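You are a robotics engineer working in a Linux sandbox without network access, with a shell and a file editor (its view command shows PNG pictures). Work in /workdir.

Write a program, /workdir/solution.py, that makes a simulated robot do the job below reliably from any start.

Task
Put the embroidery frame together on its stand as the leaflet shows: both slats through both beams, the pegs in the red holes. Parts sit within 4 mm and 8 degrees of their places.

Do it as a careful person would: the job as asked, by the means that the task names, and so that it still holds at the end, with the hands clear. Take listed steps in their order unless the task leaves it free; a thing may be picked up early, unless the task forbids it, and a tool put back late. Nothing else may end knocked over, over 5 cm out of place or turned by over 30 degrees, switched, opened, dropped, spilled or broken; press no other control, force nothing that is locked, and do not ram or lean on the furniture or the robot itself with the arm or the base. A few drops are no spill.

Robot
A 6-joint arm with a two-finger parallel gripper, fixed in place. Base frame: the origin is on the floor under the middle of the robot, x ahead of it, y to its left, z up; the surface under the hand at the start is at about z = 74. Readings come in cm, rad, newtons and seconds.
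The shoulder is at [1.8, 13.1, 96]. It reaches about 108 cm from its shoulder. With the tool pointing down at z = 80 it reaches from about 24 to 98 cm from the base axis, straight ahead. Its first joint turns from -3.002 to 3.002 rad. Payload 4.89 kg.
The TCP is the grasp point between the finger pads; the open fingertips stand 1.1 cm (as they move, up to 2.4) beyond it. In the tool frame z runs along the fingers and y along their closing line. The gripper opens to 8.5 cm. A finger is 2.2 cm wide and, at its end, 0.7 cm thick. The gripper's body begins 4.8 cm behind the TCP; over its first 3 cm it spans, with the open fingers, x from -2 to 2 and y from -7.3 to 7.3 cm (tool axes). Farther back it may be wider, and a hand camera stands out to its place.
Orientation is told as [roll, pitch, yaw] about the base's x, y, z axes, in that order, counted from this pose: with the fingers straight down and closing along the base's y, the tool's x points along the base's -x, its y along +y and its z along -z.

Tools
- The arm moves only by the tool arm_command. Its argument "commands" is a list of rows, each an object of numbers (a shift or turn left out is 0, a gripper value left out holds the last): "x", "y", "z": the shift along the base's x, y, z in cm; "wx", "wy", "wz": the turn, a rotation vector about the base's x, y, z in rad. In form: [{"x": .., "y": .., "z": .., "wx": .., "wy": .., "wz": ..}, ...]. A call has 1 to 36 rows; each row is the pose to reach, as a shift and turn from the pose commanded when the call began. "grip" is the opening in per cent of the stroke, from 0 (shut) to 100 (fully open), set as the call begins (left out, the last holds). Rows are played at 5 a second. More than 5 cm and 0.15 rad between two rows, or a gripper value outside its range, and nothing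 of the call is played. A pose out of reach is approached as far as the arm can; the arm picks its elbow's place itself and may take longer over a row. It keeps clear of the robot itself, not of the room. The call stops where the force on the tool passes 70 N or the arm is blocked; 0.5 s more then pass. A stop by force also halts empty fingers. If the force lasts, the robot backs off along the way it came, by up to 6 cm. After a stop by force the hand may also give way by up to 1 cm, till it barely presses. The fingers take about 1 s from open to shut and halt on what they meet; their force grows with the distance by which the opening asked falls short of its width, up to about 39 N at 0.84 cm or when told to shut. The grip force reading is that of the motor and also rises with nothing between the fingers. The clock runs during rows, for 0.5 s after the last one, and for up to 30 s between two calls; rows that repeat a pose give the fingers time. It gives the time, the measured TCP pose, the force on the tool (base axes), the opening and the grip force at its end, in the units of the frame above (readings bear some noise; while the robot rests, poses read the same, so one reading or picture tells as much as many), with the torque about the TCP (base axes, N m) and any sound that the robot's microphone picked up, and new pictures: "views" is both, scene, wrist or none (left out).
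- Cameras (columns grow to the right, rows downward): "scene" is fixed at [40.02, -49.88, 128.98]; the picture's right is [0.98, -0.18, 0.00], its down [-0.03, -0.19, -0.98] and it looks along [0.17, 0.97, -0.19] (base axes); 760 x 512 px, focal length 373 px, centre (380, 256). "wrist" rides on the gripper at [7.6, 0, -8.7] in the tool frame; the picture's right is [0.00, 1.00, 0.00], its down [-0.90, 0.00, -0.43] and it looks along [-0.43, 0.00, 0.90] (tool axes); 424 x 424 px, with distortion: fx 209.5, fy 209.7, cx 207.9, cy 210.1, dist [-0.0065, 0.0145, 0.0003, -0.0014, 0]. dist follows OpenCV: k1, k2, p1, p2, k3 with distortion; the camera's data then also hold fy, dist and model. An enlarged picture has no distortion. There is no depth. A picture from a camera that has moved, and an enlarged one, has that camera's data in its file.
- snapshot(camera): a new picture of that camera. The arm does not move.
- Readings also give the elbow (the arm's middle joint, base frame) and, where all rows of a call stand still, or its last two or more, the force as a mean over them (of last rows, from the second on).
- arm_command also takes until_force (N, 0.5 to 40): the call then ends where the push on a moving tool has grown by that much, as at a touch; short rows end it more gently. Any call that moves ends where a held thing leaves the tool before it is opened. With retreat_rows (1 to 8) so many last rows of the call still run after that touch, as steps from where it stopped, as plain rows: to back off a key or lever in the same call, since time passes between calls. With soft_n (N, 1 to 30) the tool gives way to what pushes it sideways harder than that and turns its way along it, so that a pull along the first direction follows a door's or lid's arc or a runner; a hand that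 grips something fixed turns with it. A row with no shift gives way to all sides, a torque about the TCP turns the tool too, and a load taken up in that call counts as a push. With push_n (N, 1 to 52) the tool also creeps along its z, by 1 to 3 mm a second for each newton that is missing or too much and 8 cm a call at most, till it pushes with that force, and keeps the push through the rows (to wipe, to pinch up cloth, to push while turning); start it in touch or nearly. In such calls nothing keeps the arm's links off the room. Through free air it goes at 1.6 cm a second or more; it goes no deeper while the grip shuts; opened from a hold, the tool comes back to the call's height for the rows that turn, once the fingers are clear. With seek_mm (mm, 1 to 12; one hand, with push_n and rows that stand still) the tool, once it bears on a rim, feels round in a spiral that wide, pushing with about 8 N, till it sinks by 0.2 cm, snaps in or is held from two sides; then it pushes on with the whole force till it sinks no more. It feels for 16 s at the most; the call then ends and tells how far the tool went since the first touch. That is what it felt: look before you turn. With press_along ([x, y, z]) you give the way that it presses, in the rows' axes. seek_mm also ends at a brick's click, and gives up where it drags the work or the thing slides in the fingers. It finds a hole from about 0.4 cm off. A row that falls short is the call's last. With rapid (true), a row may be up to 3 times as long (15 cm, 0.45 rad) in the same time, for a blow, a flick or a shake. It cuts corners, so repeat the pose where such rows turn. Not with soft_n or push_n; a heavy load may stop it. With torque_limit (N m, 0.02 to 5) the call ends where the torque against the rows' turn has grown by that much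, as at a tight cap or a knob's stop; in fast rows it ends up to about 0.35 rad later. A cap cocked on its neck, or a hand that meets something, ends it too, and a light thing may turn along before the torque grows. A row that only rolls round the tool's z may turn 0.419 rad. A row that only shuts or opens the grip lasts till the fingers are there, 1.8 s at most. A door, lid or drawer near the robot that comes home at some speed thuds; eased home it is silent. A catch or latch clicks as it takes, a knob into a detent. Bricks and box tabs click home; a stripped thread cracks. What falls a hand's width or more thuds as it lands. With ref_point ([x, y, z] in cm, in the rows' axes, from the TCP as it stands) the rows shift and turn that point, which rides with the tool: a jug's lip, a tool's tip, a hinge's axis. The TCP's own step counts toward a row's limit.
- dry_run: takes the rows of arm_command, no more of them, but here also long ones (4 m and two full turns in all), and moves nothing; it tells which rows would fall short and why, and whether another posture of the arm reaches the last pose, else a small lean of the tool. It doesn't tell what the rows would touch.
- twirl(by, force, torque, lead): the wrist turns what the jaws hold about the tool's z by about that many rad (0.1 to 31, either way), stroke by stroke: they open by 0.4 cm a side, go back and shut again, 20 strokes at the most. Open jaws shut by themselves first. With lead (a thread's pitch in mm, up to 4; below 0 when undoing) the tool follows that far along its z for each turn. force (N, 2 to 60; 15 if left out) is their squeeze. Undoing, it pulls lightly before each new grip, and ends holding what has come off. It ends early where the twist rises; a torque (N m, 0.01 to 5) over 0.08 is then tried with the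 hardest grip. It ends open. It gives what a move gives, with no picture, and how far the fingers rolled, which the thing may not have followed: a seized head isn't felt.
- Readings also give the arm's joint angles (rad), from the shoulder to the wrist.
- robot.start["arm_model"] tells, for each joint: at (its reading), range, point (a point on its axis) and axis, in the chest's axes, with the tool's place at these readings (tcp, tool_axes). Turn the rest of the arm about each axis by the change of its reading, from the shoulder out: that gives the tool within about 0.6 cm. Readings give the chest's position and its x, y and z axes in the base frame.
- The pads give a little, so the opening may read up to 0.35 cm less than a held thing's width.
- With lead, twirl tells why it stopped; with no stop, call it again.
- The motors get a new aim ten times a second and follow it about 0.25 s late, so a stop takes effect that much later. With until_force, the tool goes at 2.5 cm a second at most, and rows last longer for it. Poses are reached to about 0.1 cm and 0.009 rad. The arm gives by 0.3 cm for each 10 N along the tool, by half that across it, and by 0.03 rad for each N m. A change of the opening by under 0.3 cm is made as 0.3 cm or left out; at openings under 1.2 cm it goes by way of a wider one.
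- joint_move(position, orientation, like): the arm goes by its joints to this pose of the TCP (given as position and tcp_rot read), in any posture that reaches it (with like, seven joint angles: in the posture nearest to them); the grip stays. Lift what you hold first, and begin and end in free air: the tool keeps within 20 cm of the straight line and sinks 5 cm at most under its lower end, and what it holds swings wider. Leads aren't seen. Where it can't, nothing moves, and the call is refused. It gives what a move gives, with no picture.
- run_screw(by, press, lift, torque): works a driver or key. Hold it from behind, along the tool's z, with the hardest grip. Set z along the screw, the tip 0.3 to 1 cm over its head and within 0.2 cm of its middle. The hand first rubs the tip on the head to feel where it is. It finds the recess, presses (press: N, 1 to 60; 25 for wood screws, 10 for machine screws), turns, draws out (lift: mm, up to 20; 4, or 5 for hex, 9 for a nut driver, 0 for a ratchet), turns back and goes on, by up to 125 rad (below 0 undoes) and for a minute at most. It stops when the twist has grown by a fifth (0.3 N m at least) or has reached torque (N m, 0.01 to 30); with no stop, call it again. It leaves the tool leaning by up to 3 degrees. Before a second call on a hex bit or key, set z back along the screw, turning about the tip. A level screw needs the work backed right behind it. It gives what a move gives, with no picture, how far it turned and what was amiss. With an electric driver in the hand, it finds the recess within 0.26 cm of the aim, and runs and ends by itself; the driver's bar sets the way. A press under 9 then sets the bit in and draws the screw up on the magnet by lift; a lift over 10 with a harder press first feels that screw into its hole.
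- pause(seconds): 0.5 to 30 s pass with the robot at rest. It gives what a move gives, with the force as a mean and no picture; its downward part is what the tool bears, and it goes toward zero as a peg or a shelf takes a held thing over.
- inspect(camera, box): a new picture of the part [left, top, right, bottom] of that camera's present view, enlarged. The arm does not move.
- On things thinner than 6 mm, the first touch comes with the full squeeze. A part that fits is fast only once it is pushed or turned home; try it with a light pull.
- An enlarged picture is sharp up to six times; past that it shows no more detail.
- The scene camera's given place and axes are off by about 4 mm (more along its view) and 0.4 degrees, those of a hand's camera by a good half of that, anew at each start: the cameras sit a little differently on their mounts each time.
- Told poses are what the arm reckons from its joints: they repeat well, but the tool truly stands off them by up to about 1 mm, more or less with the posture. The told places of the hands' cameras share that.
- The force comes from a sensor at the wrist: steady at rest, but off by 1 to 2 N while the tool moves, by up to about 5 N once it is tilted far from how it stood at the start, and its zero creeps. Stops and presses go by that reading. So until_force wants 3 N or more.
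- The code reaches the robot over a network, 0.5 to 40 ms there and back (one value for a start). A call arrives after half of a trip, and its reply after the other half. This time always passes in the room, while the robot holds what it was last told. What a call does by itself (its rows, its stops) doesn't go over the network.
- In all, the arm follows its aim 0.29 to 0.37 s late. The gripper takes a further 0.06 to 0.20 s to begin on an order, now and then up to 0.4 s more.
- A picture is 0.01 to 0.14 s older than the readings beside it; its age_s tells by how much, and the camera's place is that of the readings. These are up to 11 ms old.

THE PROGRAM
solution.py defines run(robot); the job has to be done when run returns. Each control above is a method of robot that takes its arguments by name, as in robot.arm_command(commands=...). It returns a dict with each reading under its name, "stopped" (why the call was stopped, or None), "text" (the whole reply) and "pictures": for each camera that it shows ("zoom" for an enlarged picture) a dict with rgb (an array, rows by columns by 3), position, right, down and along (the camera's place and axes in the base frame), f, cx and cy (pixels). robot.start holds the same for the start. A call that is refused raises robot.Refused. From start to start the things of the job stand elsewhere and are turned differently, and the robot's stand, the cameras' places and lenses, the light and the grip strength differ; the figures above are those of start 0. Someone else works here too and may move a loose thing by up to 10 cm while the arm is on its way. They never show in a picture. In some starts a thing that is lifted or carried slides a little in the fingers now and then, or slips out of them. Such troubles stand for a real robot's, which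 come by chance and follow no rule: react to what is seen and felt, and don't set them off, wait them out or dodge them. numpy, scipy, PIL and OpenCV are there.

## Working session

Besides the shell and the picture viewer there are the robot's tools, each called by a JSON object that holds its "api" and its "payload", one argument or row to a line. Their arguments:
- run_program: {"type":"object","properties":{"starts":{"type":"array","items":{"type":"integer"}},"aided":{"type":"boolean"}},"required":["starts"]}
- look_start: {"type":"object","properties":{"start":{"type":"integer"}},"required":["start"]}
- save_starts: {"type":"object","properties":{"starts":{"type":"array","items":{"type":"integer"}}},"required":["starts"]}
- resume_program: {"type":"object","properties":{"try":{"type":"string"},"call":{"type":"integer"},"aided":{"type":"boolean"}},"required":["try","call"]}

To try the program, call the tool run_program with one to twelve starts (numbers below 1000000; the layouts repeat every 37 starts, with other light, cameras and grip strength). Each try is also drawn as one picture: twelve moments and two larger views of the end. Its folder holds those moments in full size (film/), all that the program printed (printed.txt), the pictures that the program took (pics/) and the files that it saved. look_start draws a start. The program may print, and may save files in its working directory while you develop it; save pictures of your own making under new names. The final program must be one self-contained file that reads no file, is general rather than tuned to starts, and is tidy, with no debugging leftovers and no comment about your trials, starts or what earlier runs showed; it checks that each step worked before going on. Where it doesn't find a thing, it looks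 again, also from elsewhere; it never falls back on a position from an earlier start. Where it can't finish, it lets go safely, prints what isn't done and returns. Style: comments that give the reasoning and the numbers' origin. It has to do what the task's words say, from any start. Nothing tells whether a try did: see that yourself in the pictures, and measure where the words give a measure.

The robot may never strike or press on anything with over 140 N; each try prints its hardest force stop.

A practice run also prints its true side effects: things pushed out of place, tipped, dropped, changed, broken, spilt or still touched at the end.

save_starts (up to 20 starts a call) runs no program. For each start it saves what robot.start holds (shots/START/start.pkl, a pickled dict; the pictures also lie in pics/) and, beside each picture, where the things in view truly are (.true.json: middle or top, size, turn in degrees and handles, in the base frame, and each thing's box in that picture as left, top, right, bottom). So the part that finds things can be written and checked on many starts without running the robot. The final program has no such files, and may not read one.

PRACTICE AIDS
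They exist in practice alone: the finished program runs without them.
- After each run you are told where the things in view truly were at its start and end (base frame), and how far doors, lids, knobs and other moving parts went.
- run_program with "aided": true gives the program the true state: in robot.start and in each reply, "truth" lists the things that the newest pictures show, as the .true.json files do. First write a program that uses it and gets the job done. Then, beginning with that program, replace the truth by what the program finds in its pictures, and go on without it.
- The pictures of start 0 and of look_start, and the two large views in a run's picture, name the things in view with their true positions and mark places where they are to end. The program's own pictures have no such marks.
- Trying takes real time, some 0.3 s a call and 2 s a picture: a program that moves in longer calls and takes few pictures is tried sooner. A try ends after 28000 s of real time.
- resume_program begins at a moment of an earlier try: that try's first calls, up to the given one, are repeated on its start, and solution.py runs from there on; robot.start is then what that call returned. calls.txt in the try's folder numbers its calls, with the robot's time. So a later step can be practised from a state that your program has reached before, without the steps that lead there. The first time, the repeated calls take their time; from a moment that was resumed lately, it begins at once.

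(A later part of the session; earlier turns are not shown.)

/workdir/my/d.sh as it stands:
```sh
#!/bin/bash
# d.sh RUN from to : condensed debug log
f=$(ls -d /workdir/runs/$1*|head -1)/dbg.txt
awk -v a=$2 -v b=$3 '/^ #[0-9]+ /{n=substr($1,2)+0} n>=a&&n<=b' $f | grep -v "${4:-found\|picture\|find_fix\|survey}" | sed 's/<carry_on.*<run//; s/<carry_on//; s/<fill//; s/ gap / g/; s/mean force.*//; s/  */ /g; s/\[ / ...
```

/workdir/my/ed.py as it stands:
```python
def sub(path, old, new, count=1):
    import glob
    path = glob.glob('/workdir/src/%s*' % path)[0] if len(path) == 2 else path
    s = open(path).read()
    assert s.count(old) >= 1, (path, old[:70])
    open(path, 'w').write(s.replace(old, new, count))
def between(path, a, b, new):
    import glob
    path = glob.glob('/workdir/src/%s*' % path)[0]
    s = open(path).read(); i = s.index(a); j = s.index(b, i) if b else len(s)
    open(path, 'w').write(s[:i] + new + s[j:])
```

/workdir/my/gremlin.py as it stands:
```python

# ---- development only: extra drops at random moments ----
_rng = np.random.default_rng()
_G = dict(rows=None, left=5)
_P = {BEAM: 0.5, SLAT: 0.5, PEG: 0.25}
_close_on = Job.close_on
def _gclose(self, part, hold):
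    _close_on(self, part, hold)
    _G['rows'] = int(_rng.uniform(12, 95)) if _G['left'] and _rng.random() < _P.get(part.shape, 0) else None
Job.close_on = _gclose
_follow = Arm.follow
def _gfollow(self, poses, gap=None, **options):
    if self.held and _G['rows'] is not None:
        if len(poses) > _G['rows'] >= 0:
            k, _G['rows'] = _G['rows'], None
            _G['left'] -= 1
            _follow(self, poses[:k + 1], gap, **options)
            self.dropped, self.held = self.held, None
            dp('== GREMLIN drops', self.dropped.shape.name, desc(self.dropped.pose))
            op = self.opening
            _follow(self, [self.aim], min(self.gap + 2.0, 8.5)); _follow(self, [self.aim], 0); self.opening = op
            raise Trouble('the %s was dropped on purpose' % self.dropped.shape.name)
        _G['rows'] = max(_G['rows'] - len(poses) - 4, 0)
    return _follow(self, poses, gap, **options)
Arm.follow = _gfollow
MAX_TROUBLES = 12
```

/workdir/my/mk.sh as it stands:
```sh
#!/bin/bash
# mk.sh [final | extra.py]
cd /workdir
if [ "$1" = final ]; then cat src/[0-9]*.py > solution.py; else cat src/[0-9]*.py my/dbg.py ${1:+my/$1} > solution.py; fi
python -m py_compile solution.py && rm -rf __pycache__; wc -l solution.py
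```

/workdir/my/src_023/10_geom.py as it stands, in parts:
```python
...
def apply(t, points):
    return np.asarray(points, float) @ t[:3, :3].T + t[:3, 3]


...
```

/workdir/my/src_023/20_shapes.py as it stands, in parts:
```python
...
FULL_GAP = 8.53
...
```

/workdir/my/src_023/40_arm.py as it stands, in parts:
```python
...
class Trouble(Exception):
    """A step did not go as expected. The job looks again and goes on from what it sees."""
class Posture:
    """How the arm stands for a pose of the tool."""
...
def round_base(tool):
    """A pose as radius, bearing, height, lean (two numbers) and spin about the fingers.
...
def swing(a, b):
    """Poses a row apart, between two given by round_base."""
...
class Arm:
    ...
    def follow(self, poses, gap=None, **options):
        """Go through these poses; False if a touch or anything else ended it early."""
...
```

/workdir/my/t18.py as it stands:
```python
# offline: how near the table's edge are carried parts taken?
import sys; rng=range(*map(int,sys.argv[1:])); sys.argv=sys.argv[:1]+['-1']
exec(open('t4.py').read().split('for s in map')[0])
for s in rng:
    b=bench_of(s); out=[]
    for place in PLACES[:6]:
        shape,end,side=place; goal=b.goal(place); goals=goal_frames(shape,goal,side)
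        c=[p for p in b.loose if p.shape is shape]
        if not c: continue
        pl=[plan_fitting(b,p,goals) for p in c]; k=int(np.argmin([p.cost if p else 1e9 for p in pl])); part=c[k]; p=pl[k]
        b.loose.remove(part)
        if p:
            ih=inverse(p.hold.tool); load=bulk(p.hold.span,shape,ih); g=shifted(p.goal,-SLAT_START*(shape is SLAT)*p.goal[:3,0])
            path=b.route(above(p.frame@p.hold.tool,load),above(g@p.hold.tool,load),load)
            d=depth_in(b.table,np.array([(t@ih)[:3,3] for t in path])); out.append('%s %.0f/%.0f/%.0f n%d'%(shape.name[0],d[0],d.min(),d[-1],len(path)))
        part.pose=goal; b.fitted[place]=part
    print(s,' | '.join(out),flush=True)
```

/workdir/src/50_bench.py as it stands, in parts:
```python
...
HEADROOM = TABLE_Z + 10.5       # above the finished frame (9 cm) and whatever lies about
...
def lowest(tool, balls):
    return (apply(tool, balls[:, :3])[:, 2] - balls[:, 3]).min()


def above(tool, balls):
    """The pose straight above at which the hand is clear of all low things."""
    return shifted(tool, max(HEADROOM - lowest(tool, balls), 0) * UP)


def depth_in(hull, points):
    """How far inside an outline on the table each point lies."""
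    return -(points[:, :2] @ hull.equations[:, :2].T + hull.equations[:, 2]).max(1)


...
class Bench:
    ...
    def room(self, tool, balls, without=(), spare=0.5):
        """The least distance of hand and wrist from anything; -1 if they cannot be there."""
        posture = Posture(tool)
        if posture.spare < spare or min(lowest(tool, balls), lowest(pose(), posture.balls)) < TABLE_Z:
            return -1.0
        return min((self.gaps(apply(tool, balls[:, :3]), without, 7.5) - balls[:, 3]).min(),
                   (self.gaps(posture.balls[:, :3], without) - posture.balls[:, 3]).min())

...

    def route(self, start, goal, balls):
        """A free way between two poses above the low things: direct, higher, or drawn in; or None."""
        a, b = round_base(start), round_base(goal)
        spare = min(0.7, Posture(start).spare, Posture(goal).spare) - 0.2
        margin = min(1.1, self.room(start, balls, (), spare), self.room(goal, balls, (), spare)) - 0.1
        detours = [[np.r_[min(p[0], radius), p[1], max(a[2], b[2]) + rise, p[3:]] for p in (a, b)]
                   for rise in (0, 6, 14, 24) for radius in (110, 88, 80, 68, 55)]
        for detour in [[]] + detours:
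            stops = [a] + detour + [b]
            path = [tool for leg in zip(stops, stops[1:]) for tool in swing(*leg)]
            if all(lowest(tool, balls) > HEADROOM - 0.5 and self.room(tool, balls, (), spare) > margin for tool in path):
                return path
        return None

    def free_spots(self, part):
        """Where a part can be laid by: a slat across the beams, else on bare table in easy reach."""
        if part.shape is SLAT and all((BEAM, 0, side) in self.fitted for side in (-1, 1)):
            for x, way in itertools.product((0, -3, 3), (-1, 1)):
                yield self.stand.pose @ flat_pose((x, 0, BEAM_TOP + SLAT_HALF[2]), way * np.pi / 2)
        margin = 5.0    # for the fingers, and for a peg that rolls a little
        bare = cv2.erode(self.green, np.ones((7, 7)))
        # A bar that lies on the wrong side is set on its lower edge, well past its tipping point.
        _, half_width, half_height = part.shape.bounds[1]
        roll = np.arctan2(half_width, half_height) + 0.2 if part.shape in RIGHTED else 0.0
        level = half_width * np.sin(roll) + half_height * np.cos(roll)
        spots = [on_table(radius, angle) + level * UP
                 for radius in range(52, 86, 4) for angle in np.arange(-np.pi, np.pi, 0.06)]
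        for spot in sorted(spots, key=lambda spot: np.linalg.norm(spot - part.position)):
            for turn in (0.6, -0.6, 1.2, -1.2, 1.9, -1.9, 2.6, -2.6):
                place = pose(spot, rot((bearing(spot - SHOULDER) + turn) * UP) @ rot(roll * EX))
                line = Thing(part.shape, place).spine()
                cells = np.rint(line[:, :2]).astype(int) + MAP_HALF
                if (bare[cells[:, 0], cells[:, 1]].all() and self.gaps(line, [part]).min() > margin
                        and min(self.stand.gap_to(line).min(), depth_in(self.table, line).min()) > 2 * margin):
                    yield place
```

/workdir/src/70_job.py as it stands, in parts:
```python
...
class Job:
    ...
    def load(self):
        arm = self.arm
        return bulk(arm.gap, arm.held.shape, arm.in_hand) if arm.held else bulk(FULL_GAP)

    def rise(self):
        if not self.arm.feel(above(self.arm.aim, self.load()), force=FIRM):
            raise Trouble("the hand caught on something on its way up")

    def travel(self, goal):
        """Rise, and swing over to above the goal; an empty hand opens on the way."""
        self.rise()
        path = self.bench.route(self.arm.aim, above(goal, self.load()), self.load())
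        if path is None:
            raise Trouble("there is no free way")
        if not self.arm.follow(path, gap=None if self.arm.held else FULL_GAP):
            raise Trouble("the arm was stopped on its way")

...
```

```bash
cd /workdir && cat > /tmp/e5.py <<'E'
import sys; sys.path.insert(0,'my')
from ed import *
between('50','    def route(','    def free_spots(','''    def route(self, start, goal, balls, middle=None):
        """A free way between two poses above the low things: direct, higher, or drawn in; or None.

        A part that slips has to land on the table, so the way bulges outward where that
        keeps the middle of a held part (given in the tool's axes) farther from the edge.
        """
        a, b = round_base(start), round_base(goal)

        def through(stops):
            return [tool for leg in zip([a] + stops, stops + [b]) for tool in swing(*leg)]

        def risk(out):
            points = np.array([apply(tool, middle) for tool in [start] + through(bulges[out])])
            return out / 4 - min(depth_in(self.table, points).min(), 12)

        bulges = {out: [(a + b) / 2 + np.r_[out, np.zeros(5)]] * (out > 0) for out in (0, 5, 10, 15)}
        detours = [bulges[out] for out in ([0] if middle is None else sorted(bulges, key=risk))]
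        detours += [[np.r_[min(p[0], radius), p[1], max(a[2], b[2]) + rise, p[3:]] for p in (a, b)]
                    for rise in (0, 6, 14, 24) for radius in (110, 88, 80, 68, 55)]
        spare = min(0.7, Posture(start).spare, Posture(goal).spare) - 0.2
        margin = min(1.1, self.room(start, balls, (), spare), self.room(goal, balls, (), spare)) - 0.1
        for path in map(through, detours):
            if all(lowest(tool, balls) > HEADROOM - 0.5 and self.room(tool, balls, (), spare) > margin for tool in path):
                return path
        return None

''')
sub('70','''        self.rise()
        path = self.bench.route(self.arm.aim, above(goal, self.load()), self.load())
        if path is None:
            raise Trouble("there is no free way")
        if not self.arm.follow(path, gap=None if self.arm.held else FULL_GAP):''','''        arm = self.arm
        self.rise()
        path = self.bench.route(arm.aim, above(goal, self.load()), self.load(), arm.held and arm.in_hand[:3, 3])
        if path is None:
            raise Trouble("there is no free way")
        if not arm.follow(path, gap=None if arm.held else FULL_GAP):''')
E
python /tmp/e5.py; cd my; sed -i 's/above(g@p.hold.tool,load),load)/above(g@p.hold.tool,load),load,ih[:3,3])/' t18.py; (timeout 570 python t18.py 10 17 > /tmp/a.txt & timeout 570 python t18.py 29 36; wait; cat /tmp/a.txt)
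```

```text
29 b 4/4/18 n15 | b 28/18/18 n6 | s 5/3/10 n28 | s 16/16/26 n16 | p 16/10/10 n25 | p 14/10/10 n21
30 b 18/18/18 n26 | b 21/18/18 n5 | s 16/10/10 n26 | s 23/14/26 n25 | p 12/10/10 n36 | p 7/7/10 n29
31 b 25/18/18 n26 | b 21/18/18 n6 | s 16/9/10 n26 | s 26/26/26 n15 | p 20/10/10 n28 | p 7/7/10 n31
32 b 16/16/18 n7 | b 18/18/18 n5 | s 15/10/10 n16 | s 20/14/26 n24 | p 15/10/10 n42 | p -0/-0/10 n23
33 b 26/18/18 n25 | b 16/16/18 n51 | s 12/5/10 n26 | s 23/23/26 n16 | p 11/10/10 n30
34 b 15/15/17 n7 | b 22/17/17 n25 | s 14/9/9 n16 | s 19/13/26 n27 | p 3/3/9 n31 | p 11/9/9 n48
35 b 27/18/18 n4 | b 22/18/18 n10 | s 10/10/26 n17 | s 15/8/10 n26 | p 9/9/26 n46 | p 12/12/26 n28
10 b 12/12/18 n7 | b 15/15/18 n6 | s 24/9/10 n28 | s 26/17/26 n27 | p -4/-4/10 n24 | p -8/-8/10 n21
11 b 21/18/18 n26 | b 19/18/18 n6 | s 2/2/10 n24 | s 12/12/26 n18 | p 12/10/10 n44 | p 17/10/10 n44
12 b 24/18/18 n26 | b 16/16/18 n27 | s 7/3/10 n28 | s 17/17/26 n18 | p 15/10/10 n30 | p 5/5/10 n52
13 b 11/11/17 n27 | b 24/17/17 n7 | s 7/6/9 n28 | s 17/17/25 n17 | p 6/6/9 n30
14 b 15/15/18 n26 | b 24/18/18 n7 | s 8/7/10 n28 | s 18/18/26 n16 | p 8/8/10 n33
15 b 14/14/18 n7 | b 18/18/18 n6 | s 26/10/10 n32 | s 23/22/26 n16 | p 10/10/10 n22 | p 18/10/10 n34
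16 b 25/18/18 n26 | b 26/18/18 n7 | s 21/7/10 n28 | s 26/24/26 n16 | p 9/9/10 n23
```

```bash
cd /workdir && my/mk.sh gremlin.py
```

```text
2085 solution.py
```

{"api": "run_program", "payload": {
  "starts": [59,60,61,62,63,64,65,66,67,68,69,70]
}}

```text
start 59: the program ran to its end; ended at 2227 s after 1259 calls; force stops 0; side effects: none; picture: runs/024_start59/film.png
truly, at the start (base frame, cm): frame stand middle [50.6, 48.1, 76.6], turned -44.0 degrees; frame beam middle [16.1, 85.9, 75.6], turned 147.0 degrees; frame beam middle [28.9, 63.0, 75.6], turned 122.0 degrees; frame slat middle [70.3, 27.7, 76.3], turned -53.0 degrees; frame slat middle [76.7, 32.5, 76.3], turned -53.0 degrees; frame peg middle [39.1, 76.8, 74.7], turned 4.0 degrees; frame peg middle [16.7, 65.0, 74.7], turned 80.0 degrees; frame peg middle [45.3, 70.4, 74.7], turned -52.0 degrees; frame peg middle [42.4, 64.1, 74.7], turned -160.0 degrees; slat rest middle [73.5, 30.1, 74.9], turned -53.0 degrees
truly, at the end (base frame, cm): frame stand middle [50.6, 48.1, 76.6], turned -44.0 degrees; frame beam middle [44.3, 53.9, 79.6], turned -43.0 degrees; frame beam middle [56.8, 42.3, 79.6], turned 136.0 degrees; frame slat middle [45.0, 42.2, 79.5], turned 137.0 degrees; frame slat middle [53.9, 56.0, 79.5], turned -43.0 degrees; frame peg middle [39.1, 76.8, 74.7], turned 4.0 degrees; frame peg middle [16.7, 65.0, 74.7], turned 80.0 degrees; frame peg middle [45.3, 70.4, 74.7], turned -52.0 degrees; frame peg middle [33.3, 65.8, 74.7], turned 11.0 degrees; frame leaflet middle [68.7, 72.0, 87.3], turned -35.0 degrees; slat rest middle [73.5, 30.1, 74.9], turned -53.0 degrees
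#132 Looking again, for the slat was dropped on purpose.
#168 Looking again, for the slat was dropped on purpose.
#322 Looking again, for no slat could be brought to hand.
#418 Looking again, for no slat could be brought to hand.
#532 Looking again, for no slat could be brought to hand.
#538 Looking again, for the stand is not where it was.
#642 Looking again, for no slat could be brought to hand.
#752 Looking again, for no slat could be brought to hand.
#881 Looking again, for no slat is to be had.
#997 Looking again, for no slat could be brought to hand.
#1105 Looking again, for no slat could be brought to hand.
#1259 Looking again, for no slat could be brought to hand.
#1259 Not done; still to be fitted: slat, peg, peg, peg, peg.

start 60: the program ran to its end; ended at 942 s after 373 calls; force stops 0; side effects: none; picture: runs/024_start60/film.png
truly, at the start (base frame, cm): frame stand middle [53.6, 47.3, 76.6], turned -46.0 degrees; frame beam middle [33.9, 92.1, 75.6], turned -48.0 degrees; frame beam middle [18.4, 63.9, 75.6], turned 45.0 degrees; frame slat middle [74.1, 17.5, 76.3], turned -31.0 degrees; frame slat middle [78.2, 24.4, 76.3], turned -31.0 degrees; frame peg middle [63.9, 65.8, 74.7], turned -10.0 degrees; slat rest middle [76.2, 20.9, 74.9], turned -31.0 degrees
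truly, at the end (base frame, cm): frame stand middle [53.6, 47.3, 76.6], turned -46.0 degrees; frame beam middle [47.7, 53.3, 79.6], turned 134.0 degrees; frame beam middle [59.5, 41.2, 79.6], turned -46.0 degrees; frame slat middle [47.8, 41.7, 79.5], turned -45.0 degrees; frame slat middle [59.3, 52.9, 79.5], turned -46.0 degrees; frame peg middle [43.5, 46.1, 80.6], turned -101.0 degrees; frame peg middle [54.9, 57.2, 80.6], turned -125.0 degrees; frame peg middle [63.6, 48.4, 80.6], turned 58.0 degrees; frame peg middle [52.2, 37.3, 80.6], turned 44.0 degrees; frame leaflet middle [84.5, 72.6, 87.3], turned -41.0 degrees; slat rest middle [76.2, 20.9, 74.9], turned -31.0 degrees
#45 Looking again, for the beam was dropped on purpose.
#71 Looking again, for the beam is not where it was.
#123 Looking again, for the slat was dropped on purpose.
#373 The frame is put together.

start 61: the program ran to its end; ended at 831 s after 415 calls; force stops 0; side effects: none; picture: runs/024_start61/film.png
truly, at the start (base frame, cm): frame stand middle [55.8, 52.7, 76.6], turned -45.0 degrees; frame beam middle [47.9, 69.8, 75.6], turned -39.0 degrees; frame beam middle [39.9, 70.9, 75.6], turned -45.0 degrees; frame slat middle [77.9, 26.4, 76.3], turned -39.0 degrees; frame slat middle [83.0, 32.6, 76.3], turned -39.0 degrees; frame peg middle [42.5, 84.8, 74.7], turned -120.0 degrees; frame peg middle [37.0, 56.9, 74.7], turned 63.0 degrees; frame peg middle [24.4, 63.0, 74.7], turned -128.0 degrees; frame peg middle [37.3, 75.1, 74.7], turned 129.0 degrees; slat rest middle [80.5, 29.5, 74.9], turned -39.0 degrees
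truly, at the end (base frame, cm): frame stand middle [55.9, 52.8, 76.6], turned -45.0 degrees; frame beam middle [49.8, 58.7, 79.6], turned -45.0 degrees; frame beam middle [61.7, 46.7, 79.6], turned 135.0 degrees; frame slat middle [50.1, 47.1, 79.5], turned 135.0 degrees; frame slat middle [80.3, 40.8, 76.7], turned -51.0 degrees; frame peg middle [42.5, 84.8, 74.7], turned -120.0 degrees; frame peg middle [31.8, 63.4, 74.7], turned -172.0 degrees; frame peg middle [24.4, 63.0, 74.7], turned -128.0 degrees; frame peg middle [37.3, 75.1, 74.7], turned 129.0 degrees; slat rest middle [80.5, 29.5, 74.9], turned -39.0 degrees; frame leaflet middle [74.2, 81.4, 87.3], turned -45.0 degrees
#65 Looking again, for the beam was dropped on purpose.
#134 Looking again, for the slat was dropped on purpose.
#171 Looking again, for the slat was dropped on purpose.
#209 Looking again, for no slat is to be had.
#231 Looking again, for no slat is to be had.
#251 Looking again, for no slat is to be had.
#291 Looking again, for no slat is to be had.
#311 Looking again, for no slat is to be had.
#343 Looking again, for no slat is to be had.
#363 Looking again, for no slat is to be had.
#395 Looking again, for no slat is to be had.
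#415 Looking again, for no slat is to be had.
#415 Not done; still to be fitted: slat, peg, peg, peg, peg.

start 62: the program ran to its end; ended at 1054 s after 431 calls; force stops 0; side effects: none; picture: runs/024_start62/film.png
truly, at the start (base frame, cm): frame stand middle [53.1, 46.8, 76.6], turned -46.0 degrees; frame beam middle [40.0, 59.8, 75.6], turned -45.0 degrees; frame beam middle [31.2, 66.9, 75.6], turned -46.0 degrees; frame slat middle [74.0, 20.7, 76.3], turned -61.0 degrees; frame slat middle [81.0, 24.5, 76.3], turned -61.0 degrees; frame peg middle [19.8, 64.8, 74.7], turned 2.0 degrees; frame peg middle [51.7, 70.9, 74.7], turned -113.0 degrees; frame peg middle [35.3, 61.9, 74.7], turned -75.0 degrees; frame peg middle [43.9, 58.3, 74.7], turned 138.0 degrees; slat rest middle [77.5, 22.6, 74.9], turned -61.0 degrees
truly, at the end (base frame, cm): frame stand middle [53.1, 46.7, 76.6], turned -46.0 degrees; frame beam middle [47.2, 52.8, 79.6], turned -46.0 degrees; frame beam middle [59.0, 40.7, 79.6], turned -46.0 degrees; frame slat middle [58.9, 52.2, 79.5], turned -46.0 degrees; frame slat middle [47.4, 41.2, 79.5], turned 134.0 degrees; frame peg middle [43.1, 45.6, 80.6], turned -136.0 degrees; frame peg middle [51.7, 36.8, 80.6], turned 43.0 degrees; frame peg middle [63.2, 47.8, 80.6], turned 47.0 degrees; frame peg middle [54.6, 56.7, 80.6], turned 134.0 degrees; peg block middle [28.0, 73.3, 75.0], turned -45.0 degrees
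#64 Looking again, for the beam was dropped on purpose.
#124 Looking again, for the peg was dropped on purpose.
#151 Looking again, for the slat was dropped on purpose.
#242 Looking again, for the peg was dropped on purpose.
#269 Looking again, for the peg slipped out of the fingers.
#374 Looking again, for the peg was dropped on purpose.
#431 The frame is put together.

start 63: the program ran to its end; ended at 1031 s after 424 calls; force stops 0; side effects: none; picture: runs/024_start63/film.png
truly, at the start (base frame, cm): frame stand middle [61.9, 39.6, 76.6], turned -40.0 degrees; frame beam middle [56.0, 60.1, 75.6], turned -37.0 degrees; frame beam middle [42.9, 58.2, 75.6], turned -46.0 degrees; frame slat middle [84.4, 19.6, 76.3], turned -63.0 degrees; frame slat middle [91.5, 23.2, 76.3], turned -63.0 degrees; frame peg middle [38.8, 62.7, 74.7], turned -156.0 degrees; frame peg middle [46.3, 70.8, 74.7], turned 156.0 degrees; frame peg middle [26.1, 52.9, 74.7], turned -107.0 degrees; frame peg middle [48.0, 86.4, 74.7], turned 141.0 degrees; slat rest middle [88.0, 21.4, 74.9], turned -63.0 degrees
truly, at the end (base frame, cm): frame stand middle [61.9, 39.6, 76.6], turned -40.0 degrees; frame beam middle [68.5, 34.1, 79.6], turned 140.0 degrees; frame beam middle [55.6, 45.1, 79.6], turned 140.0 degrees; frame slat middle [56.8, 33.5, 79.5], turned -41.0 degrees; frame slat middle [67.2, 45.7, 79.5], turned 139.0 degrees; frame peg middle [71.8, 41.7, 80.6], turned 38.0 degrees; frame peg middle [52.1, 37.5, 80.6], turned -95.0 degrees; frame peg middle [61.5, 29.5, 80.6], turned 48.0 degrees; frame peg middle [62.5, 49.8, 80.6], turned -140.0 degrees; slat rest middle [88.0, 21.4, 74.9], turned -63.0 degrees; frame leaflet middle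 [89.6, 63.9, 87.3], turned -46.0 degrees
#41 Looking again, for the beam was dropped on purpose.
#149 Looking again, for the slat was dropped on purpose.
#227 Looking again, for the peg was dropped on purpose.
#297 Looking again, for the peg was dropped on purpose.
#327 Looking again, for the peg was dropped on purpose.
#424 The frame is put together.

start 64: the program ran to its end; ended at 753 s after 300 calls; force stops 0; side effects: none; picture: runs/024_start64/film.png
truly, at the start (base frame, cm): frame stand middle [64.7, 55.1, 76.6], turned -46.0 degrees; frame beam middle [46.5, 63.1, 75.6], turned -60.0 degrees; frame beam middle [38.0, 72.2, 75.6], turned -43.0 degrees; frame slat middle [89.3, 37.5, 76.3], turned -62.0 degrees; frame slat middle [96.3, 41.3, 76.3], turned -62.0 degrees; frame peg middle [49.6, 87.4, 74.7], turned -82.0 degrees; frame peg middle [26.7, 89.2, 74.7], turned 47.0 degrees; frame peg middle [19.3, 79.1, 74.7], turned 13.0 degrees; frame peg middle [28.8, 79.3, 74.7], turned -179.0 degrees; peg block middle [36.3, 80.2, 75.0], turned -48.0 degrees
truly, at the end (base frame, cm): frame stand middle [64.7, 55.1, 76.6], turned -46.0 degrees; frame beam middle [58.7, 61.0, 79.6], turned 134.0 degrees; frame beam middle [70.7, 49.0, 79.6], turned 135.0 degrees; frame slat middle [59.0, 49.4, 79.5], turned 135.0 degrees; frame slat middle [70.4, 60.6, 79.5], turned -45.0 degrees; frame peg middle [74.8, 56.2, 80.6], turned 45.0 degrees; frame peg middle [63.3, 45.0, 80.6], turned 31.0 degrees; frame peg middle [54.6, 53.7, 80.6], turned -60.0 degrees; frame peg middle [66.1, 64.9, 80.6], turned -115.0 degrees; slat rest middle [92.8, 39.4, 74.9], turned -62.0 degrees; frame leaflet middle [92.8, 76.5, 87.3], turned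 -41.0 degrees
#30 Looking again, for the beam is not where it was.
#132 Looking again, for the slat was dropped on purpose.
#195 Looking again, for the peg was dropped on purpose.
#300 The frame is put together.

start 65: the program ran to its end; ended at 999 s after 428 calls; force stops 0; side effects: none; picture: runs/024_start65/film.png
truly, at the start (base frame, cm): frame stand middle [63.3, -29.5, 76.6], turned 100.0 degrees; frame beam middle [59.8, -9.9, 75.6], turned -85.0 degrees; frame beam middle [62.1, -3.5, 75.6], turned -87.0 degrees; frame slat middle [50.0, -60.9, 76.3], turned -96.0 degrees; frame slat middle [57.9, -61.9, 76.3], turned -96.0 degrees; frame peg middle [49.4, 1.4, 74.7], turned 71.0 degrees; frame peg middle [78.2, 8.4, 74.7], turned 55.0 degrees; frame peg middle [53.5, 11.8, 74.7], turned 0.0 degrees; frame peg middle [89.8, -5.8, 74.7], turned 103.0 degrees; peg block middle [61.6, 7.0, 75.0], turned -90.0 degrees
truly, at the end (base frame, cm): frame stand middle [63.3, -29.5, 76.6], turned 100.0 degrees; frame beam middle [64.7, -37.9, 79.6], turned -81.0 degrees; frame beam middle [62.0, -21.1, 79.6], turned -81.0 degrees; frame slat middle [55.4, -30.7, 79.5], turned 99.0 degrees; frame slat middle [71.3, -28.1, 79.5], turned 99.0 degrees; frame peg middle [56.3, -36.7, 80.6], turned 6.0 degrees; frame peg middle [72.3, -34.2, 80.6], turned 9.0 degrees; frame peg middle [54.4, -24.6, 80.6], turned 0.0 degrees; frame peg middle [70.3, -22.0, 80.6], turned 169.0 degrees; frame leaflet middle [98.2, -36.5, 87.3], turned -99.0 degrees; slat rest middle [53.9, -61.4, 74.9], turned -96.0 degrees
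#63 Looking again, for the beam was dropped on purpose.
#138 Looking again, for the slat was dropped on purpose.
#195 Looking again, for the slat was dropped on purpose.
#230 Looking again, for the slat was dropped on purpose.
#262 Looking again, for the slat was dropped on purpose.
#428 The frame is put together.

start 66: the program ran to its end; ended at 1121 s after 511 calls; force stops 0; side effects: none; picture: runs/024_start66/film.png
truly, at the start (base frame, cm): frame stand middle [67.5, 53.4, 76.6], turned -47.0 degrees; frame beam middle [59.0, 79.9, 75.6], turned 135.0 degrees; frame beam middle [30.7, 68.8, 75.6], turned 54.0 degrees; frame slat middle [80.5, 21.7, 76.3], turned -46.0 degrees; frame slat middle [86.2, 27.2, 76.3], turned -46.0 degrees; frame peg middle [35.8, 85.1, 74.7], turned 25.0 degrees; frame peg middle [49.9, 90.7, 74.7], turned 71.0 degrees; frame peg middle [52.9, 64.2, 74.7], turned -156.0 degrees; peg block middle [42.6, 78.6, 75.0], turned -43.0 degrees
truly, at the end (base frame, cm): frame stand middle [67.5, 53.4, 76.6], turned -47.0 degrees; frame beam middle [61.7, 59.6, 79.6], turned 133.0 degrees; frame beam middle [73.4, 47.2, 79.6], turned -47.0 degrees; frame slat middle [73.4, 59.0, 79.5], turned -47.0 degrees; frame slat middle [61.7, 47.9, 79.5], turned 133.0 degrees; frame peg middle [57.5, 52.4, 80.6], turned -50.0 degrees; frame peg middle [65.9, 43.4, 80.6], turned 34.0 degrees; frame peg middle [69.2, 63.5, 80.6], turned -157.0 degrees; frame peg middle [77.6, 54.5, 80.6], turned 115.0 degrees; slat rest middle [83.3, 24.5, 74.9], turned -46.0 degrees
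#42 Looking again, for the beam was dropped on purpose.
#176 Looking again, for the slat slipped out of the fingers.
#207 Looking again, for the slat was dropped on purpose.
#268 Looking again, for the peg was dropped on purpose.
#358 Looking again, for the peg was dropped on purpose.
#372 Looking again, for the stand is not where it was.
#386 Looking again, for a slat does not sit in its place.
#428 Looking again, for a slat does not sit in its place.
#452 Looking again, for the peg slipped out of the fingers.
#511 The frame is put together.

start 67: the program ran to its end; ended at 857 s after 355 calls; force stops 0; side effects: none; picture: runs/024_start67/film.png
truly, at the start (base frame, cm): frame stand middle [50.1, 46.6, 76.6], turned -39.0 degrees; frame beam middle [35.7, 58.3, 75.6], turned -43.0 degrees; frame beam middle [33.4, 64.0, 75.6], turned -43.0 degrees; frame slat middle [77.6, 21.9, 76.3], turned -48.0 degrees; frame slat middle [83.6, 27.3, 76.3], turned -48.0 degrees; frame peg middle [8.1, 69.6, 74.7], turned -95.0 degrees; frame peg middle [48.4, 81.8, 74.7], turned -155.0 degrees; frame peg middle [17.5, 64.6, 74.7], turned -77.0 degrees; frame peg middle [20.1, 57.7, 74.7], turned 127.0 degrees; peg block middle [28.0, 73.3, 75.0], turned -45.0 degrees
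truly, at the end (base frame, cm): frame stand middle [50.1, 46.6, 76.6], turned -39.0 degrees; frame beam middle [56.6, 41.2, 79.6], turned 141.0 degrees; frame beam middle [43.4, 51.8, 79.6], turned -39.0 degrees; frame slat middle [44.9, 40.3, 79.5], turned -39.0 degrees; frame slat middle [55.0, 52.7, 79.5], turned -39.0 degrees; frame peg middle [50.2, 56.6, 80.6], turned -116.0 degrees; frame peg middle [59.8, 48.8, 80.6], turned 60.0 degrees; frame peg middle [49.7, 36.5, 80.6], turned 56.0 degrees; frame peg middle [40.1, 44.2, 80.6], turned -128.0 degrees; frame leaflet middle [75.7, 69.0, 87.3], turned -55.0 degrees; slat rest middle [80.6, 24.6, 74.9], turned -48.0 degrees
#81 Looking again, for the slat was dropped on purpose.
#137 Looking again, for the slat was dropped on purpose.
#163 Looking again, for the slat was dropped on purpose.
#232 Looking again, for the peg was dropped on purpose.
#355 The frame is put together.

start 68: the program ran to its end; ended at 896 s after 394 calls; force stops 0; side effects: none; picture: runs/024_start68/film.png
truly, at the start (base frame, cm): frame stand middle [58.3, 36.6, 76.6], turned -47.0 degrees; frame beam middle [50.7, 55.3, 75.6], turned 127.0 degrees; frame beam middle [40.7, 60.3, 75.6], turned -39.0 degrees; frame slat middle [77.9, 13.2, 76.3], turned -51.0 degrees; frame slat middle [84.2, 18.2, 76.3], turned -51.0 degrees; frame peg middle [31.9, 72.4, 74.7], turned -111.0 degrees; frame peg middle [71.2, 54.2, 74.7], turned -142.0 degrees; frame peg middle [34.7, 82.2, 74.7], turned -112.0 degrees; frame peg middle [22.0, 59.7, 74.7], turned 95.0 degrees; peg block middle [35.1, 66.2, 75.0], turned -45.0 degrees
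truly, at the end (base frame, cm): frame stand middle [58.3, 36.6, 76.6], turned -47.0 degrees; frame beam middle [52.5, 42.7, 79.6], turned 133.0 degrees; frame beam middle [64.2, 30.4, 79.6], turned 133.0 degrees; frame slat middle [52.5, 31.0, 79.5], turned 134.0 degrees; frame slat middle [64.1, 42.1, 79.5], turned -46.0 degrees; frame peg middle [68.3, 37.6, 80.6], turned 44.0 degrees; frame peg middle [56.8, 26.6, 80.6], turned 43.0 degrees; frame peg middle [59.8, 46.5, 80.6], turned 148.0 degrees; frame peg middle [48.2, 35.5, 80.6], turned -152.0 degrees; slat rest middle [81.0, 15.7, 74.9], turned -51.0 degrees; frame leaflet middle [82.2, 66.1, 87.3], turned -55.0 degrees
#32 Looking again, for the beam is not where it was.
#87 Looking again, for the beam was dropped on purpose.
#120 Looking again, for the slat was dropped on purpose.
#155 Looking again, for the slat was dropped on purpose.
#186 Looking again, for the slat was dropped on purpose.
#354 Looking again, for the peg was dropped on purpose.
#394 The frame is put together.

start 69: the program ran to its end; ended at 1205 s after 517 calls; force stops 0; side effects: none; picture: runs/024_start69/film.png
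truly, at the start (base frame, cm): frame stand middle [54.6, 54.2, 76.6], turned -47.0 degrees; frame beam middle [40.4, 65.3, 75.6], turned -49.0 degrees; frame beam middle [36.6, 72.5, 75.6], turned -45.0 degrees; frame slat middle [74.3, 27.5, 76.3], turned -67.0 degrees; frame slat middle [81.7, 30.6, 76.3], turned -67.0 degrees; frame peg middle [26.0, 70.6, 74.7], turned -27.0 degrees; frame peg middle [19.8, 85.3, 74.7], turned -62.0 degrees; frame peg middle [47.0, 88.7, 74.7], turned 96.0 degrees; frame peg middle [22.3, 62.5, 74.7], turned -153.0 degrees; slat rest middle [78.0, 29.1, 74.9], turned -67.0 degrees
truly, at the end (base frame, cm): frame stand middle [54.6, 54.2, 76.6], turned -47.0 degrees; frame beam middle [60.3, 48.0, 79.6], turned -47.0 degrees; frame beam middle [48.8, 60.5, 79.6], turned -47.0 degrees; frame slat middle [60.4, 59.8, 79.5], turned 133.0 degrees; frame slat middle [48.7, 48.9, 79.5], turned -47.0 degrees; frame peg middle [56.2, 64.3, 80.6], turned -148.0 degrees; frame peg middle [44.5, 53.4, 80.6], turned -132.0 degrees; frame peg middle [64.6, 55.3, 80.6], turned 25.0 degrees; frame peg middle [52.9, 44.4, 80.6], turned 38.0 degrees; peg block middle [28.0, 80.3, 75.0], turned -45.0 degrees; frame leaflet middle [82.8, 68.2, 87.3], turned -52.0 degrees
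#83 Looking again, for the slat was dropped on purpose.
#116 Looking again, for the slat was dropped on purpose.
#156 Looking again, for the slat slipped out of the fingers.
#207 Looking again, for the slat was dropped on purpose.
#265 Looking again, for no slat is to be had.
#297 Looking again, for the slat was dropped on purpose.
#332 Looking again, for the slat was dropped on purpose.
#517 The frame is put together.

start 70: the program ran to its end; ended at 864 s after 367 calls; force stops 0; side effects: none; picture: runs/024_start70/film.png
truly, at the start (base frame, cm): frame stand middle [63.3, 47.6, 76.6], turned -40.0 degrees; frame beam middle [55.1, 64.7, 75.6], turned 128.0 degrees; frame beam middle [39.3, 64.5, 75.6], turned -56.0 degrees; frame slat middle [85.6, 23.2, 76.3], turned -50.0 degrees; frame slat middle [91.8, 28.4, 76.3], turned -50.0 degrees; frame peg middle [20.8, 75.7, 74.7], turned -90.0 degrees; frame peg middle [18.6, 66.2, 74.7], turned -26.0 degrees; frame peg middle [31.7, 81.0, 74.7], turned 108.0 degrees; frame peg middle [38.7, 59.3, 74.7], turned -129.0 degrees; peg block middle [37.1, 80.2, 75.0], turned -44.0 degrees
truly, at the end (base frame, cm): frame stand middle [63.3, 47.6, 76.6], turned -40.0 degrees; frame beam middle [56.9, 53.1, 79.6], turned -40.0 degrees; frame beam middle [69.8, 42.1, 79.6], turned -40.0 degrees; frame slat middle [58.2, 41.5, 79.5], turned -40.0 degrees; frame slat middle [68.6, 53.8, 79.5], turned -40.0 degrees; frame peg middle [73.2, 49.8, 80.6], turned 56.0 degrees; frame peg middle [53.5, 45.5, 80.6], turned 127.0 degrees; frame peg middle [63.8, 57.8, 80.6], turned -119.0 degrees; frame peg middle [62.9, 37.4, 80.6], turned 130.0 degrees; frame leaflet middle [84.3, 76.0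, 87.3], turned -51.0 degrees
#62 Looking again, for the beam was dropped on purpose.
#187 Looking again, for a slat does not sit in its place.
#207 Looking again, for the peg is not where it was.
#299 Looking again, for the peg slipped out of the fingers.
#328 Looking again, for the peg was dropped on purpose.
#367 The frame is put together.
```

```bash
cd /workdir; my/d.sh 024_start59 150 325 'picture\|find_fix\|survey\|travel<look\|fit review beam\|check_frame stand' 200 | head -120
```

```text
 found slat [41.97 67.1 78.77] y136.95 t[-4.36 -0.76] q0.88; peg [15.98 65.04 74.7 ] y170.31 t[0 0] q0.95; peg [33.12 66.4 74.7 ] y101.23 t[0 0] q1.00; peg [45.75 70.74 74.7 ] y37.30 t[0 0] q0.97; peg
 fit look_closely slat q0.96 [41.97 67.1 78.78] y136.97 t[-4.27 -1.24] moved [0 0 0.01] [-0.49 -0.09 0.02]
 fit look_closely slat q0.96 [41.97 67.08 78.84] y136.96 t[-4.41 -0.39] moved [-0.01 0.01 0.06] [0.86 0.14 -0.01]
== take slat at [41.97 67.08 78.84] y-43.04 t[4.41 0.39] cost 0.9 along -12.4 fingers [0. 0 -1.] g4.2 goal [56.04 54. 79.55] y-42.99 t[0. 0]
 #155 t390 travel<take<advance r15 [32.88, 75.59, 85.66] g8.51 F[-0.5, -0.6, 0.0] 
 fit measure slat q0.92 [41.99 67.13 78.84] y-43.03 t[4.41 0.39] moved [-0.02 0.05 0 ] [0 0 0.]
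 #157 t394 take<advance r14 [32.9, 75.63, 79.42] g4.24 F[-0.6, -0.4, 0.0] 
 fit measure slat q0.99 [41.96 67.18 78.83] y-43.06 t[4.41 0.39] moved [-0.06 0.01 0 ] [0 0 -0.03]
 #159 t396 close_on<take<advance r2 [32.9, 75.63, 79.43] g2.60 F[-0.5, -0.4, 0.2] 
 #160 t397 bring<take<advance r5 [33.01, 75.52, 81.1] g2.60 F[-0.6, -0.6, -0.7] 
 fit measure slat q0.99 [42.03 67.14 79.63] y-43.02 t[0.26 0.35] moved [0.01 0 0.06] [-0.17 -0.14 -0.07]
 in hand off [-0.09 0.05 0.02] [-0.16 -0.14 0.16]
 #162 t403 bring<enter_slot<thread_slat r22 [40.52, 68.46, 81.02] g2.60 F[-1.1, -0.1, -0.1] 
 #163 t404 bring<enter_slot<thread_slat r2 [40.53, 68.45, 80.94] g2.60 F[-1.0, -0.3, 1.6] 
 #164 t407 bring<enter_slot<thread_slat r12 [42.35, 66.81, 80.97] g2.60 F[-3.0, 0.9, 3.5] 
 fit measure slat q0.99 [51.35 58.4 79.6 ] y-43.14 t[0.74 0.08] moved [0. 0 0.01] [0.13 -0.09 -0.01]
 #166 t410 bring<thread_slat<advance r8 [44.91, 64.4, 80.99] g2.60 F[-0.8, -0.5, 0.2] 
== GREMLIN drops slat [53.92 56. 79.6 ] y-43.09 t[0.63 0.08]
 #167 t411 bring<thread_slat<advance r2 [44.91, 64.4, 80.99] g4.64 F[-0.9, -0.6, 0.3] 
 #168 t413 bring<thread_slat<advance r2 [44.91, 64.41, 81.0] g2.60 F[-1.0, -0.5, 0.1] 
>>>> Looking again, for the slat was dropped on purpose.
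 #169 t414 let_go r2 [44.9, 64.41, 81.0] g4.24 F[-0.7, -0.3, -0.1] 
 #170 t417 rise<let_go r11 [44.88, 64.38, 85.56] g4.24 F[-0.2, -0.1, -0.4] 
 found | loose pppp
 found peg [33.06 66.3 74.7 ] y101.72 t[0 0] q0.97; peg [38.97 77.24 74.7 ] y93.67 t[0 0] q0.93 | loose ppp
 found peg [16.07 64.92 74.7 ] y168.58 t[0 0] q0.56; peg [33.17 66.25 74.7 ] y101.16 t[0 0] q0.74; peg [38.9 77.57 74.7 ] y96.65 t[0 0] q0.75 | loose ppp
 found peg [16.07 64.87 74.7 ] y169.68 t[0. 0] q0.75; peg [33.14 66.21 74.7 ] y105.23 t[0. 0] q0.84; peg [43.88 69.32 74.7 ] y-147.43 t[0 0] q0.81; peg [39.16 77.53 74.7 ] y92.21 t[0 0] q0.84 | loose 
 found peg [33.26 66.33 74.7 ] y99.70 t[0 0] q0.75; peg [16.04 65.03 74.7 ] y177.03 t[0. 0] q0.60; peg [45.88 70.84 74.7 ] y37.45 t[0 0] q0.84; peg [39.12 77.5 74.7 ] y91.78 t[0 0] q0.67 | loose pppp
 found | loose pppp
 fit review slat q0.92 [45.03 42.2 79.53] y136.91 t[0.1 1.06] moved [-0.06 -0.06 -0.02] [1.06 -0.1 0.01]
 fit review slat q0.91 [45.04 42.2 79.55] y136.96 t[0. 0] moved [-0.06 -0.07 0 ] [0. 0 0.06]
 fit review slat q0.20 [55.7 54.2 79.66] y136.97 t[0.69 -0.6 ] moved [0.48 0.08 0.11] [-0.6 -0.69 0.06]
 found peg [33.07 66.38 74.7 ] y102.45 t[0 0] q0.96 | loose pppp
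 found peg [15.86 65.11 74.7 ] y167.05 t[0 0] q0.69; peg [33.15 66.35 74.7 ] y102.52 t[0 0] q0.83 | loose pppp
 found | loose pppps
 fit look_closely slat q0.39 [62.97 47.53 79.01] y-42.59 t[-2.57 -0.6 ] moved [-0.81 0.26 -0.91] [2.21 -3.1 -1.99]
 fit look_closely slat q0.37 [62.97 47.43 79.46] y-43.02 t[-0.12 0.57] moved [0.05 -0.08 0.45] [1.19 -2.45 -0.43]
 found | loose pppp
 found | loose pppps
 found peg [33.12 66.36 74.7 ] y100.38 t[0 0] q0.98; peg [45.76 70.73 74.7 ] y37.67 t[0 0] q0.88; peg [39.01 77.37 74.7 ] y93.94 t[0 0] q0.98 | loose pppssp
 fit look_closely slat on edge q0.09 [55.13 53.74 89.67] y142.12 t[-45.62 3.75] moved [0 0.27 -0.22] [-0.48 -0.95 1.56]
 fit look_closely slat on edge q0.03 [55.07 53.66 89.67] y141.79 t[-45.49 3.72] moved [0 0.1 -0.02] [0.18 -0.15 -0.22]
 found peg [45.84 70.73 74.7 ] y37.36 t[0 0] q0.86; peg [33.18 66.33 74.7 ] y100.74 t[0 0] q0.96 | loose pppssp
 fit look_closely slat on edge q0.37 [54.91 53.92 89.73] y137.70 t[-43.71 1.3 ] moved [0.15 -0.08 0.26] [-0.64 -1.96 -2.79]
 fit look_closely slat on edge q0.15 [54.53 54.27 89.02] y137.61 t[-41.21 1.51] moved [0.87 -0.01 -0.16] [0.27 -2.5 0.01]
 found | loose pppsp
 fit look_closely slat q0.39 [62.97 47.42 79.5 ] y-43.04 t[-0.04 1.07] moved [0.66 0.16 -1.36] [0.77 -1.7 0.08]
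 fit look_closely slat q0.38 [62.96 47.45 79.46] y-43.04 t[-0.09 0.7 ] moved [-0.03 0.01 -0.03] [-0.37 0.06 0 ]
 found | loose pppsp
 fit look_closely slat q0.38 [62.94 47.42 79.51] y-43.17 t[-1.41 0.66] moved [0. -0.04 0.04] [-0.04 1.32 -0.15]
 fit look_closely slat q0.37 [62.94 47.43 79.53] y-43.10 t[-0.04 0.55] moved [-0.01 0.01 0.02] [-0.11 -1.37 0.09]
 found peg [33.07 66.42 74.7 ] y101.66 t[0 0] q0.77 | loose pppp
 found peg [15.85 64.99 74.7 ] y170.00 t[0 0] q0.83; peg [33. 66.36 74.7 ] y104.26 t[0 0] q0.83 | loose pppp
 found | loose pppp
 found | loose pppps
 fit look_closely slat q0.39 [62.96 47.48 79.34] y136.98 t[0.32 -1.1 ] moved [-0.03 -0.08 -0.49] [-0.61 -1.43 0.33]
 fit look_closely slat q0.37 [62.94 47.43 79.51] y136.85 t[-0.17 -0.66] moved [-0.01 0.04 0.17] [0.44 0.49 -0.12]
 found | loose pppp
 found peg [33.14 66.31 74.7 ] y100.79 t[0 0] q0.96; peg [45.78 70.7 74.7 ] y38.14 t[0 0] q0.88; peg [39.03 77.32 74.7 ] y93.69 t[0 0] q0.96 | loose pppps
 fit look_closely slat on edge q0.17 [53.51 55.49 90.6 ] y140.60 t[-31.42 2.21] moved [1.05 0.51 1.37] [0.32 -12.89 2.73]
 fit look_closely slat on edge q0.22 [51.91 56.44 89.17] y137.54 t[-36.69 1.3 ] moved [2.32 0.27 -0.28] [0.75 5.18 -2.72]
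 found peg [45.79 70.78 74.7 ] y37.37 t[0 0] q0.94; peg [33.13 66.39 74.7 ] y100.91 t[0 0] q0.98; peg [39. 77.45 74.7 ] y94.25 t[0 0] q0.89 | loose pppsp
 fit look_closely slat on edge q0.48 [52.02 56.6 89.19] y137.27 t[-36.01 1.77] moved [0.01 -0.19 0.04] [0.73 -0.69 -0.2 ]
 fit look_closely slat on edge q0.32 [51.71 56.96 88.67] y137.30 t[-37.55 3.63] moved [0.68 -0.06 -0.14] [2.37 1.54 -0.06]
 found | loose pppps
 fit look_closely slat q0.26 [62.97 46.98 81.5 ] y136.87 t[0 0] moved [-0.76 0.19 0 ] [0 0 0.26]
 fit look_closely slat q0.17 [62.94 46.99 81.5 ] y136.80 t[0 0] moved [0.03 0.02 0 ] [0 0 -0.07]
 found | loose pppps
 fit look_closely slat q0.35 [63.27 47.11 81.5 ] y136.77 t[0 0] moved [-0.16 -0.32 0 ] [0. 0 -0.03]
 fit look_closely slat q0.15 [63.24 47.24 81.5 ] y136.95 t[0 0] moved [0.11 -0.07 0 ] [0 0 0.17]
 found peg [33.1 66.42 74.7 ] y100.82 t[0 0] q0.92 | loose pppp
 found peg [15.77 65.06 74.7 ] y167.94 t[0 0] q0.84; peg [32.88 66.32 74.7 ] y106.81 t[0 0] q0.77 | loose pppp
 found | loose pppp
 found | loose pppps
 fit look_closely slat q0.38 [62.94 47.48 79.42] y136.85 t[-0.17 -1.21] moved [-0.06 -0.05 -0.43] [-0.63 -0.92 0.2 ]
 fit look_closely slat q0.36 [62.95 47.45 79.48] y136.87 t[-0.11 -0.69] moved [-0.03 0.01 0.06] [0.53 -0.06 0.01]
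 found | loose pppps
 fit look_closely slat q0.38 [62.97 47.39 79.5 ] y136.82 t[1.49 -0.66] moved [-0.06 0.03 0.03] [0.03 -1.6 -0.06]
 fit look_closely slat q0.37 [62.96 47.44 79.48] y136.91 t[0.11 -1.19] moved [0.04 -0.03 -0.03] [-0.53 1.38 0.11]
 found peg [33.09 66.44 74.7 ] y101.71 t[0 0] q0.87 | loose pppp
 found peg [15.84 65.02 74.7 ] y169.62 t[0 0] q0.75; peg [33.08 66.39 74.7 ] y101.33 t[0 0] q0.78 | loose pppp
 found | loose pppps
 fit look_closely slat q0.39 [62.94 47.48 79.32] y-42.89 t[-0.65 -0.12] moved [-0.47 0.26 -0.72] [1.64 0.6 0.23]
 fit look_closely slat q0.37 [62.96 47.46 79.43] y-43.09 t[-0.08 0.51] moved [0.03 -0.01 0.11] [0.63 -0.57 -0.19]
 found | loose pppps
 fit look_closely slat q0.39 [62.98 47.43 79.43] y-43.12 t[-2.11 0.48] moved [0.04 0 0 ] [-0.03 2.03 -0.06]
 fit look_closely slat q0.37 [62.98 47.43 79.57] y-43.08 t[0.06 0.19] moved [-0.01 0 0.14] [-0.29 -2.17 0.06]
 found peg [33.14 66.38 74.7 ] y100.88 t[0 0] q0.87 | loose pppp
 found peg [15.79 65.13 74.7 ] y167.03 t[0 0] q0.84; peg [32.91 66.35 74.7 ] y106.52 t[0 0] q0.78 | loose pppp
 found | loose pppp
 found | loose pppps
 fit look_closely slat q0.38 [62.96 47.47 79.39] y136.78 t[0.03 -0.99] moved [-0.04 -0.07 -0.42] [-0.44 -1.09 0.1 ]
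 fit look_closely slat q0.36 [62.95 47.45 79.47] y136.80 t[-0.08 -0.75] moved [-0.01 0.02 0.09] [0.24 0.1 0.03]
 found | loose pppp
 found peg [33.08 66.34 74.7 ] y100.90 t[0 0] q0.96; peg [45.73 70.7 74.7 ] y37.81 t[0 0] q0.86; peg [38.98 77.36 74.7 ] y93.87 t[0 0] q0.96 | loose pppps
 fit look_closely slat on edge q0.16 [53.42 55.52 90.89] y140.53 t[-32.1 2.14] moved [0.96 0.57 1.4 ] [0.93 -11.52 2.58]
 fit look_closely slat on edge q0.11 [52.57 55.71 90.49] y137.96 t[-35.4 1.27] moved [0.87 0.4 0.05] [0.45 3.22 -2.25]
 found peg [45.82 70.72 74.7 ] y37.41 t[0 0] q0.81; peg [33.16 66.33 74.7 ] y100.46 t[0 0] q0.98; peg [39.06 77.36 74.7 ] y93.54 t[0 0] q0.80 | loose pppps
 fit look_closely slat on edge q0.23 [52.85 55.77 90.43] y137.29 t[-36.44 0.78] moved [-0.1 -0.23 -0.14] [-0.19 1.03 -0.57]
 fit look_closely slat on edge q0.31 [51.68 56.95 88.72] y137.31 t[-37.8 3.5] moved [2.35 -0.08 -0.39] [3.45 1.37 -0.05]
>>>> Looking again, for no slat could be brought to hand.
```

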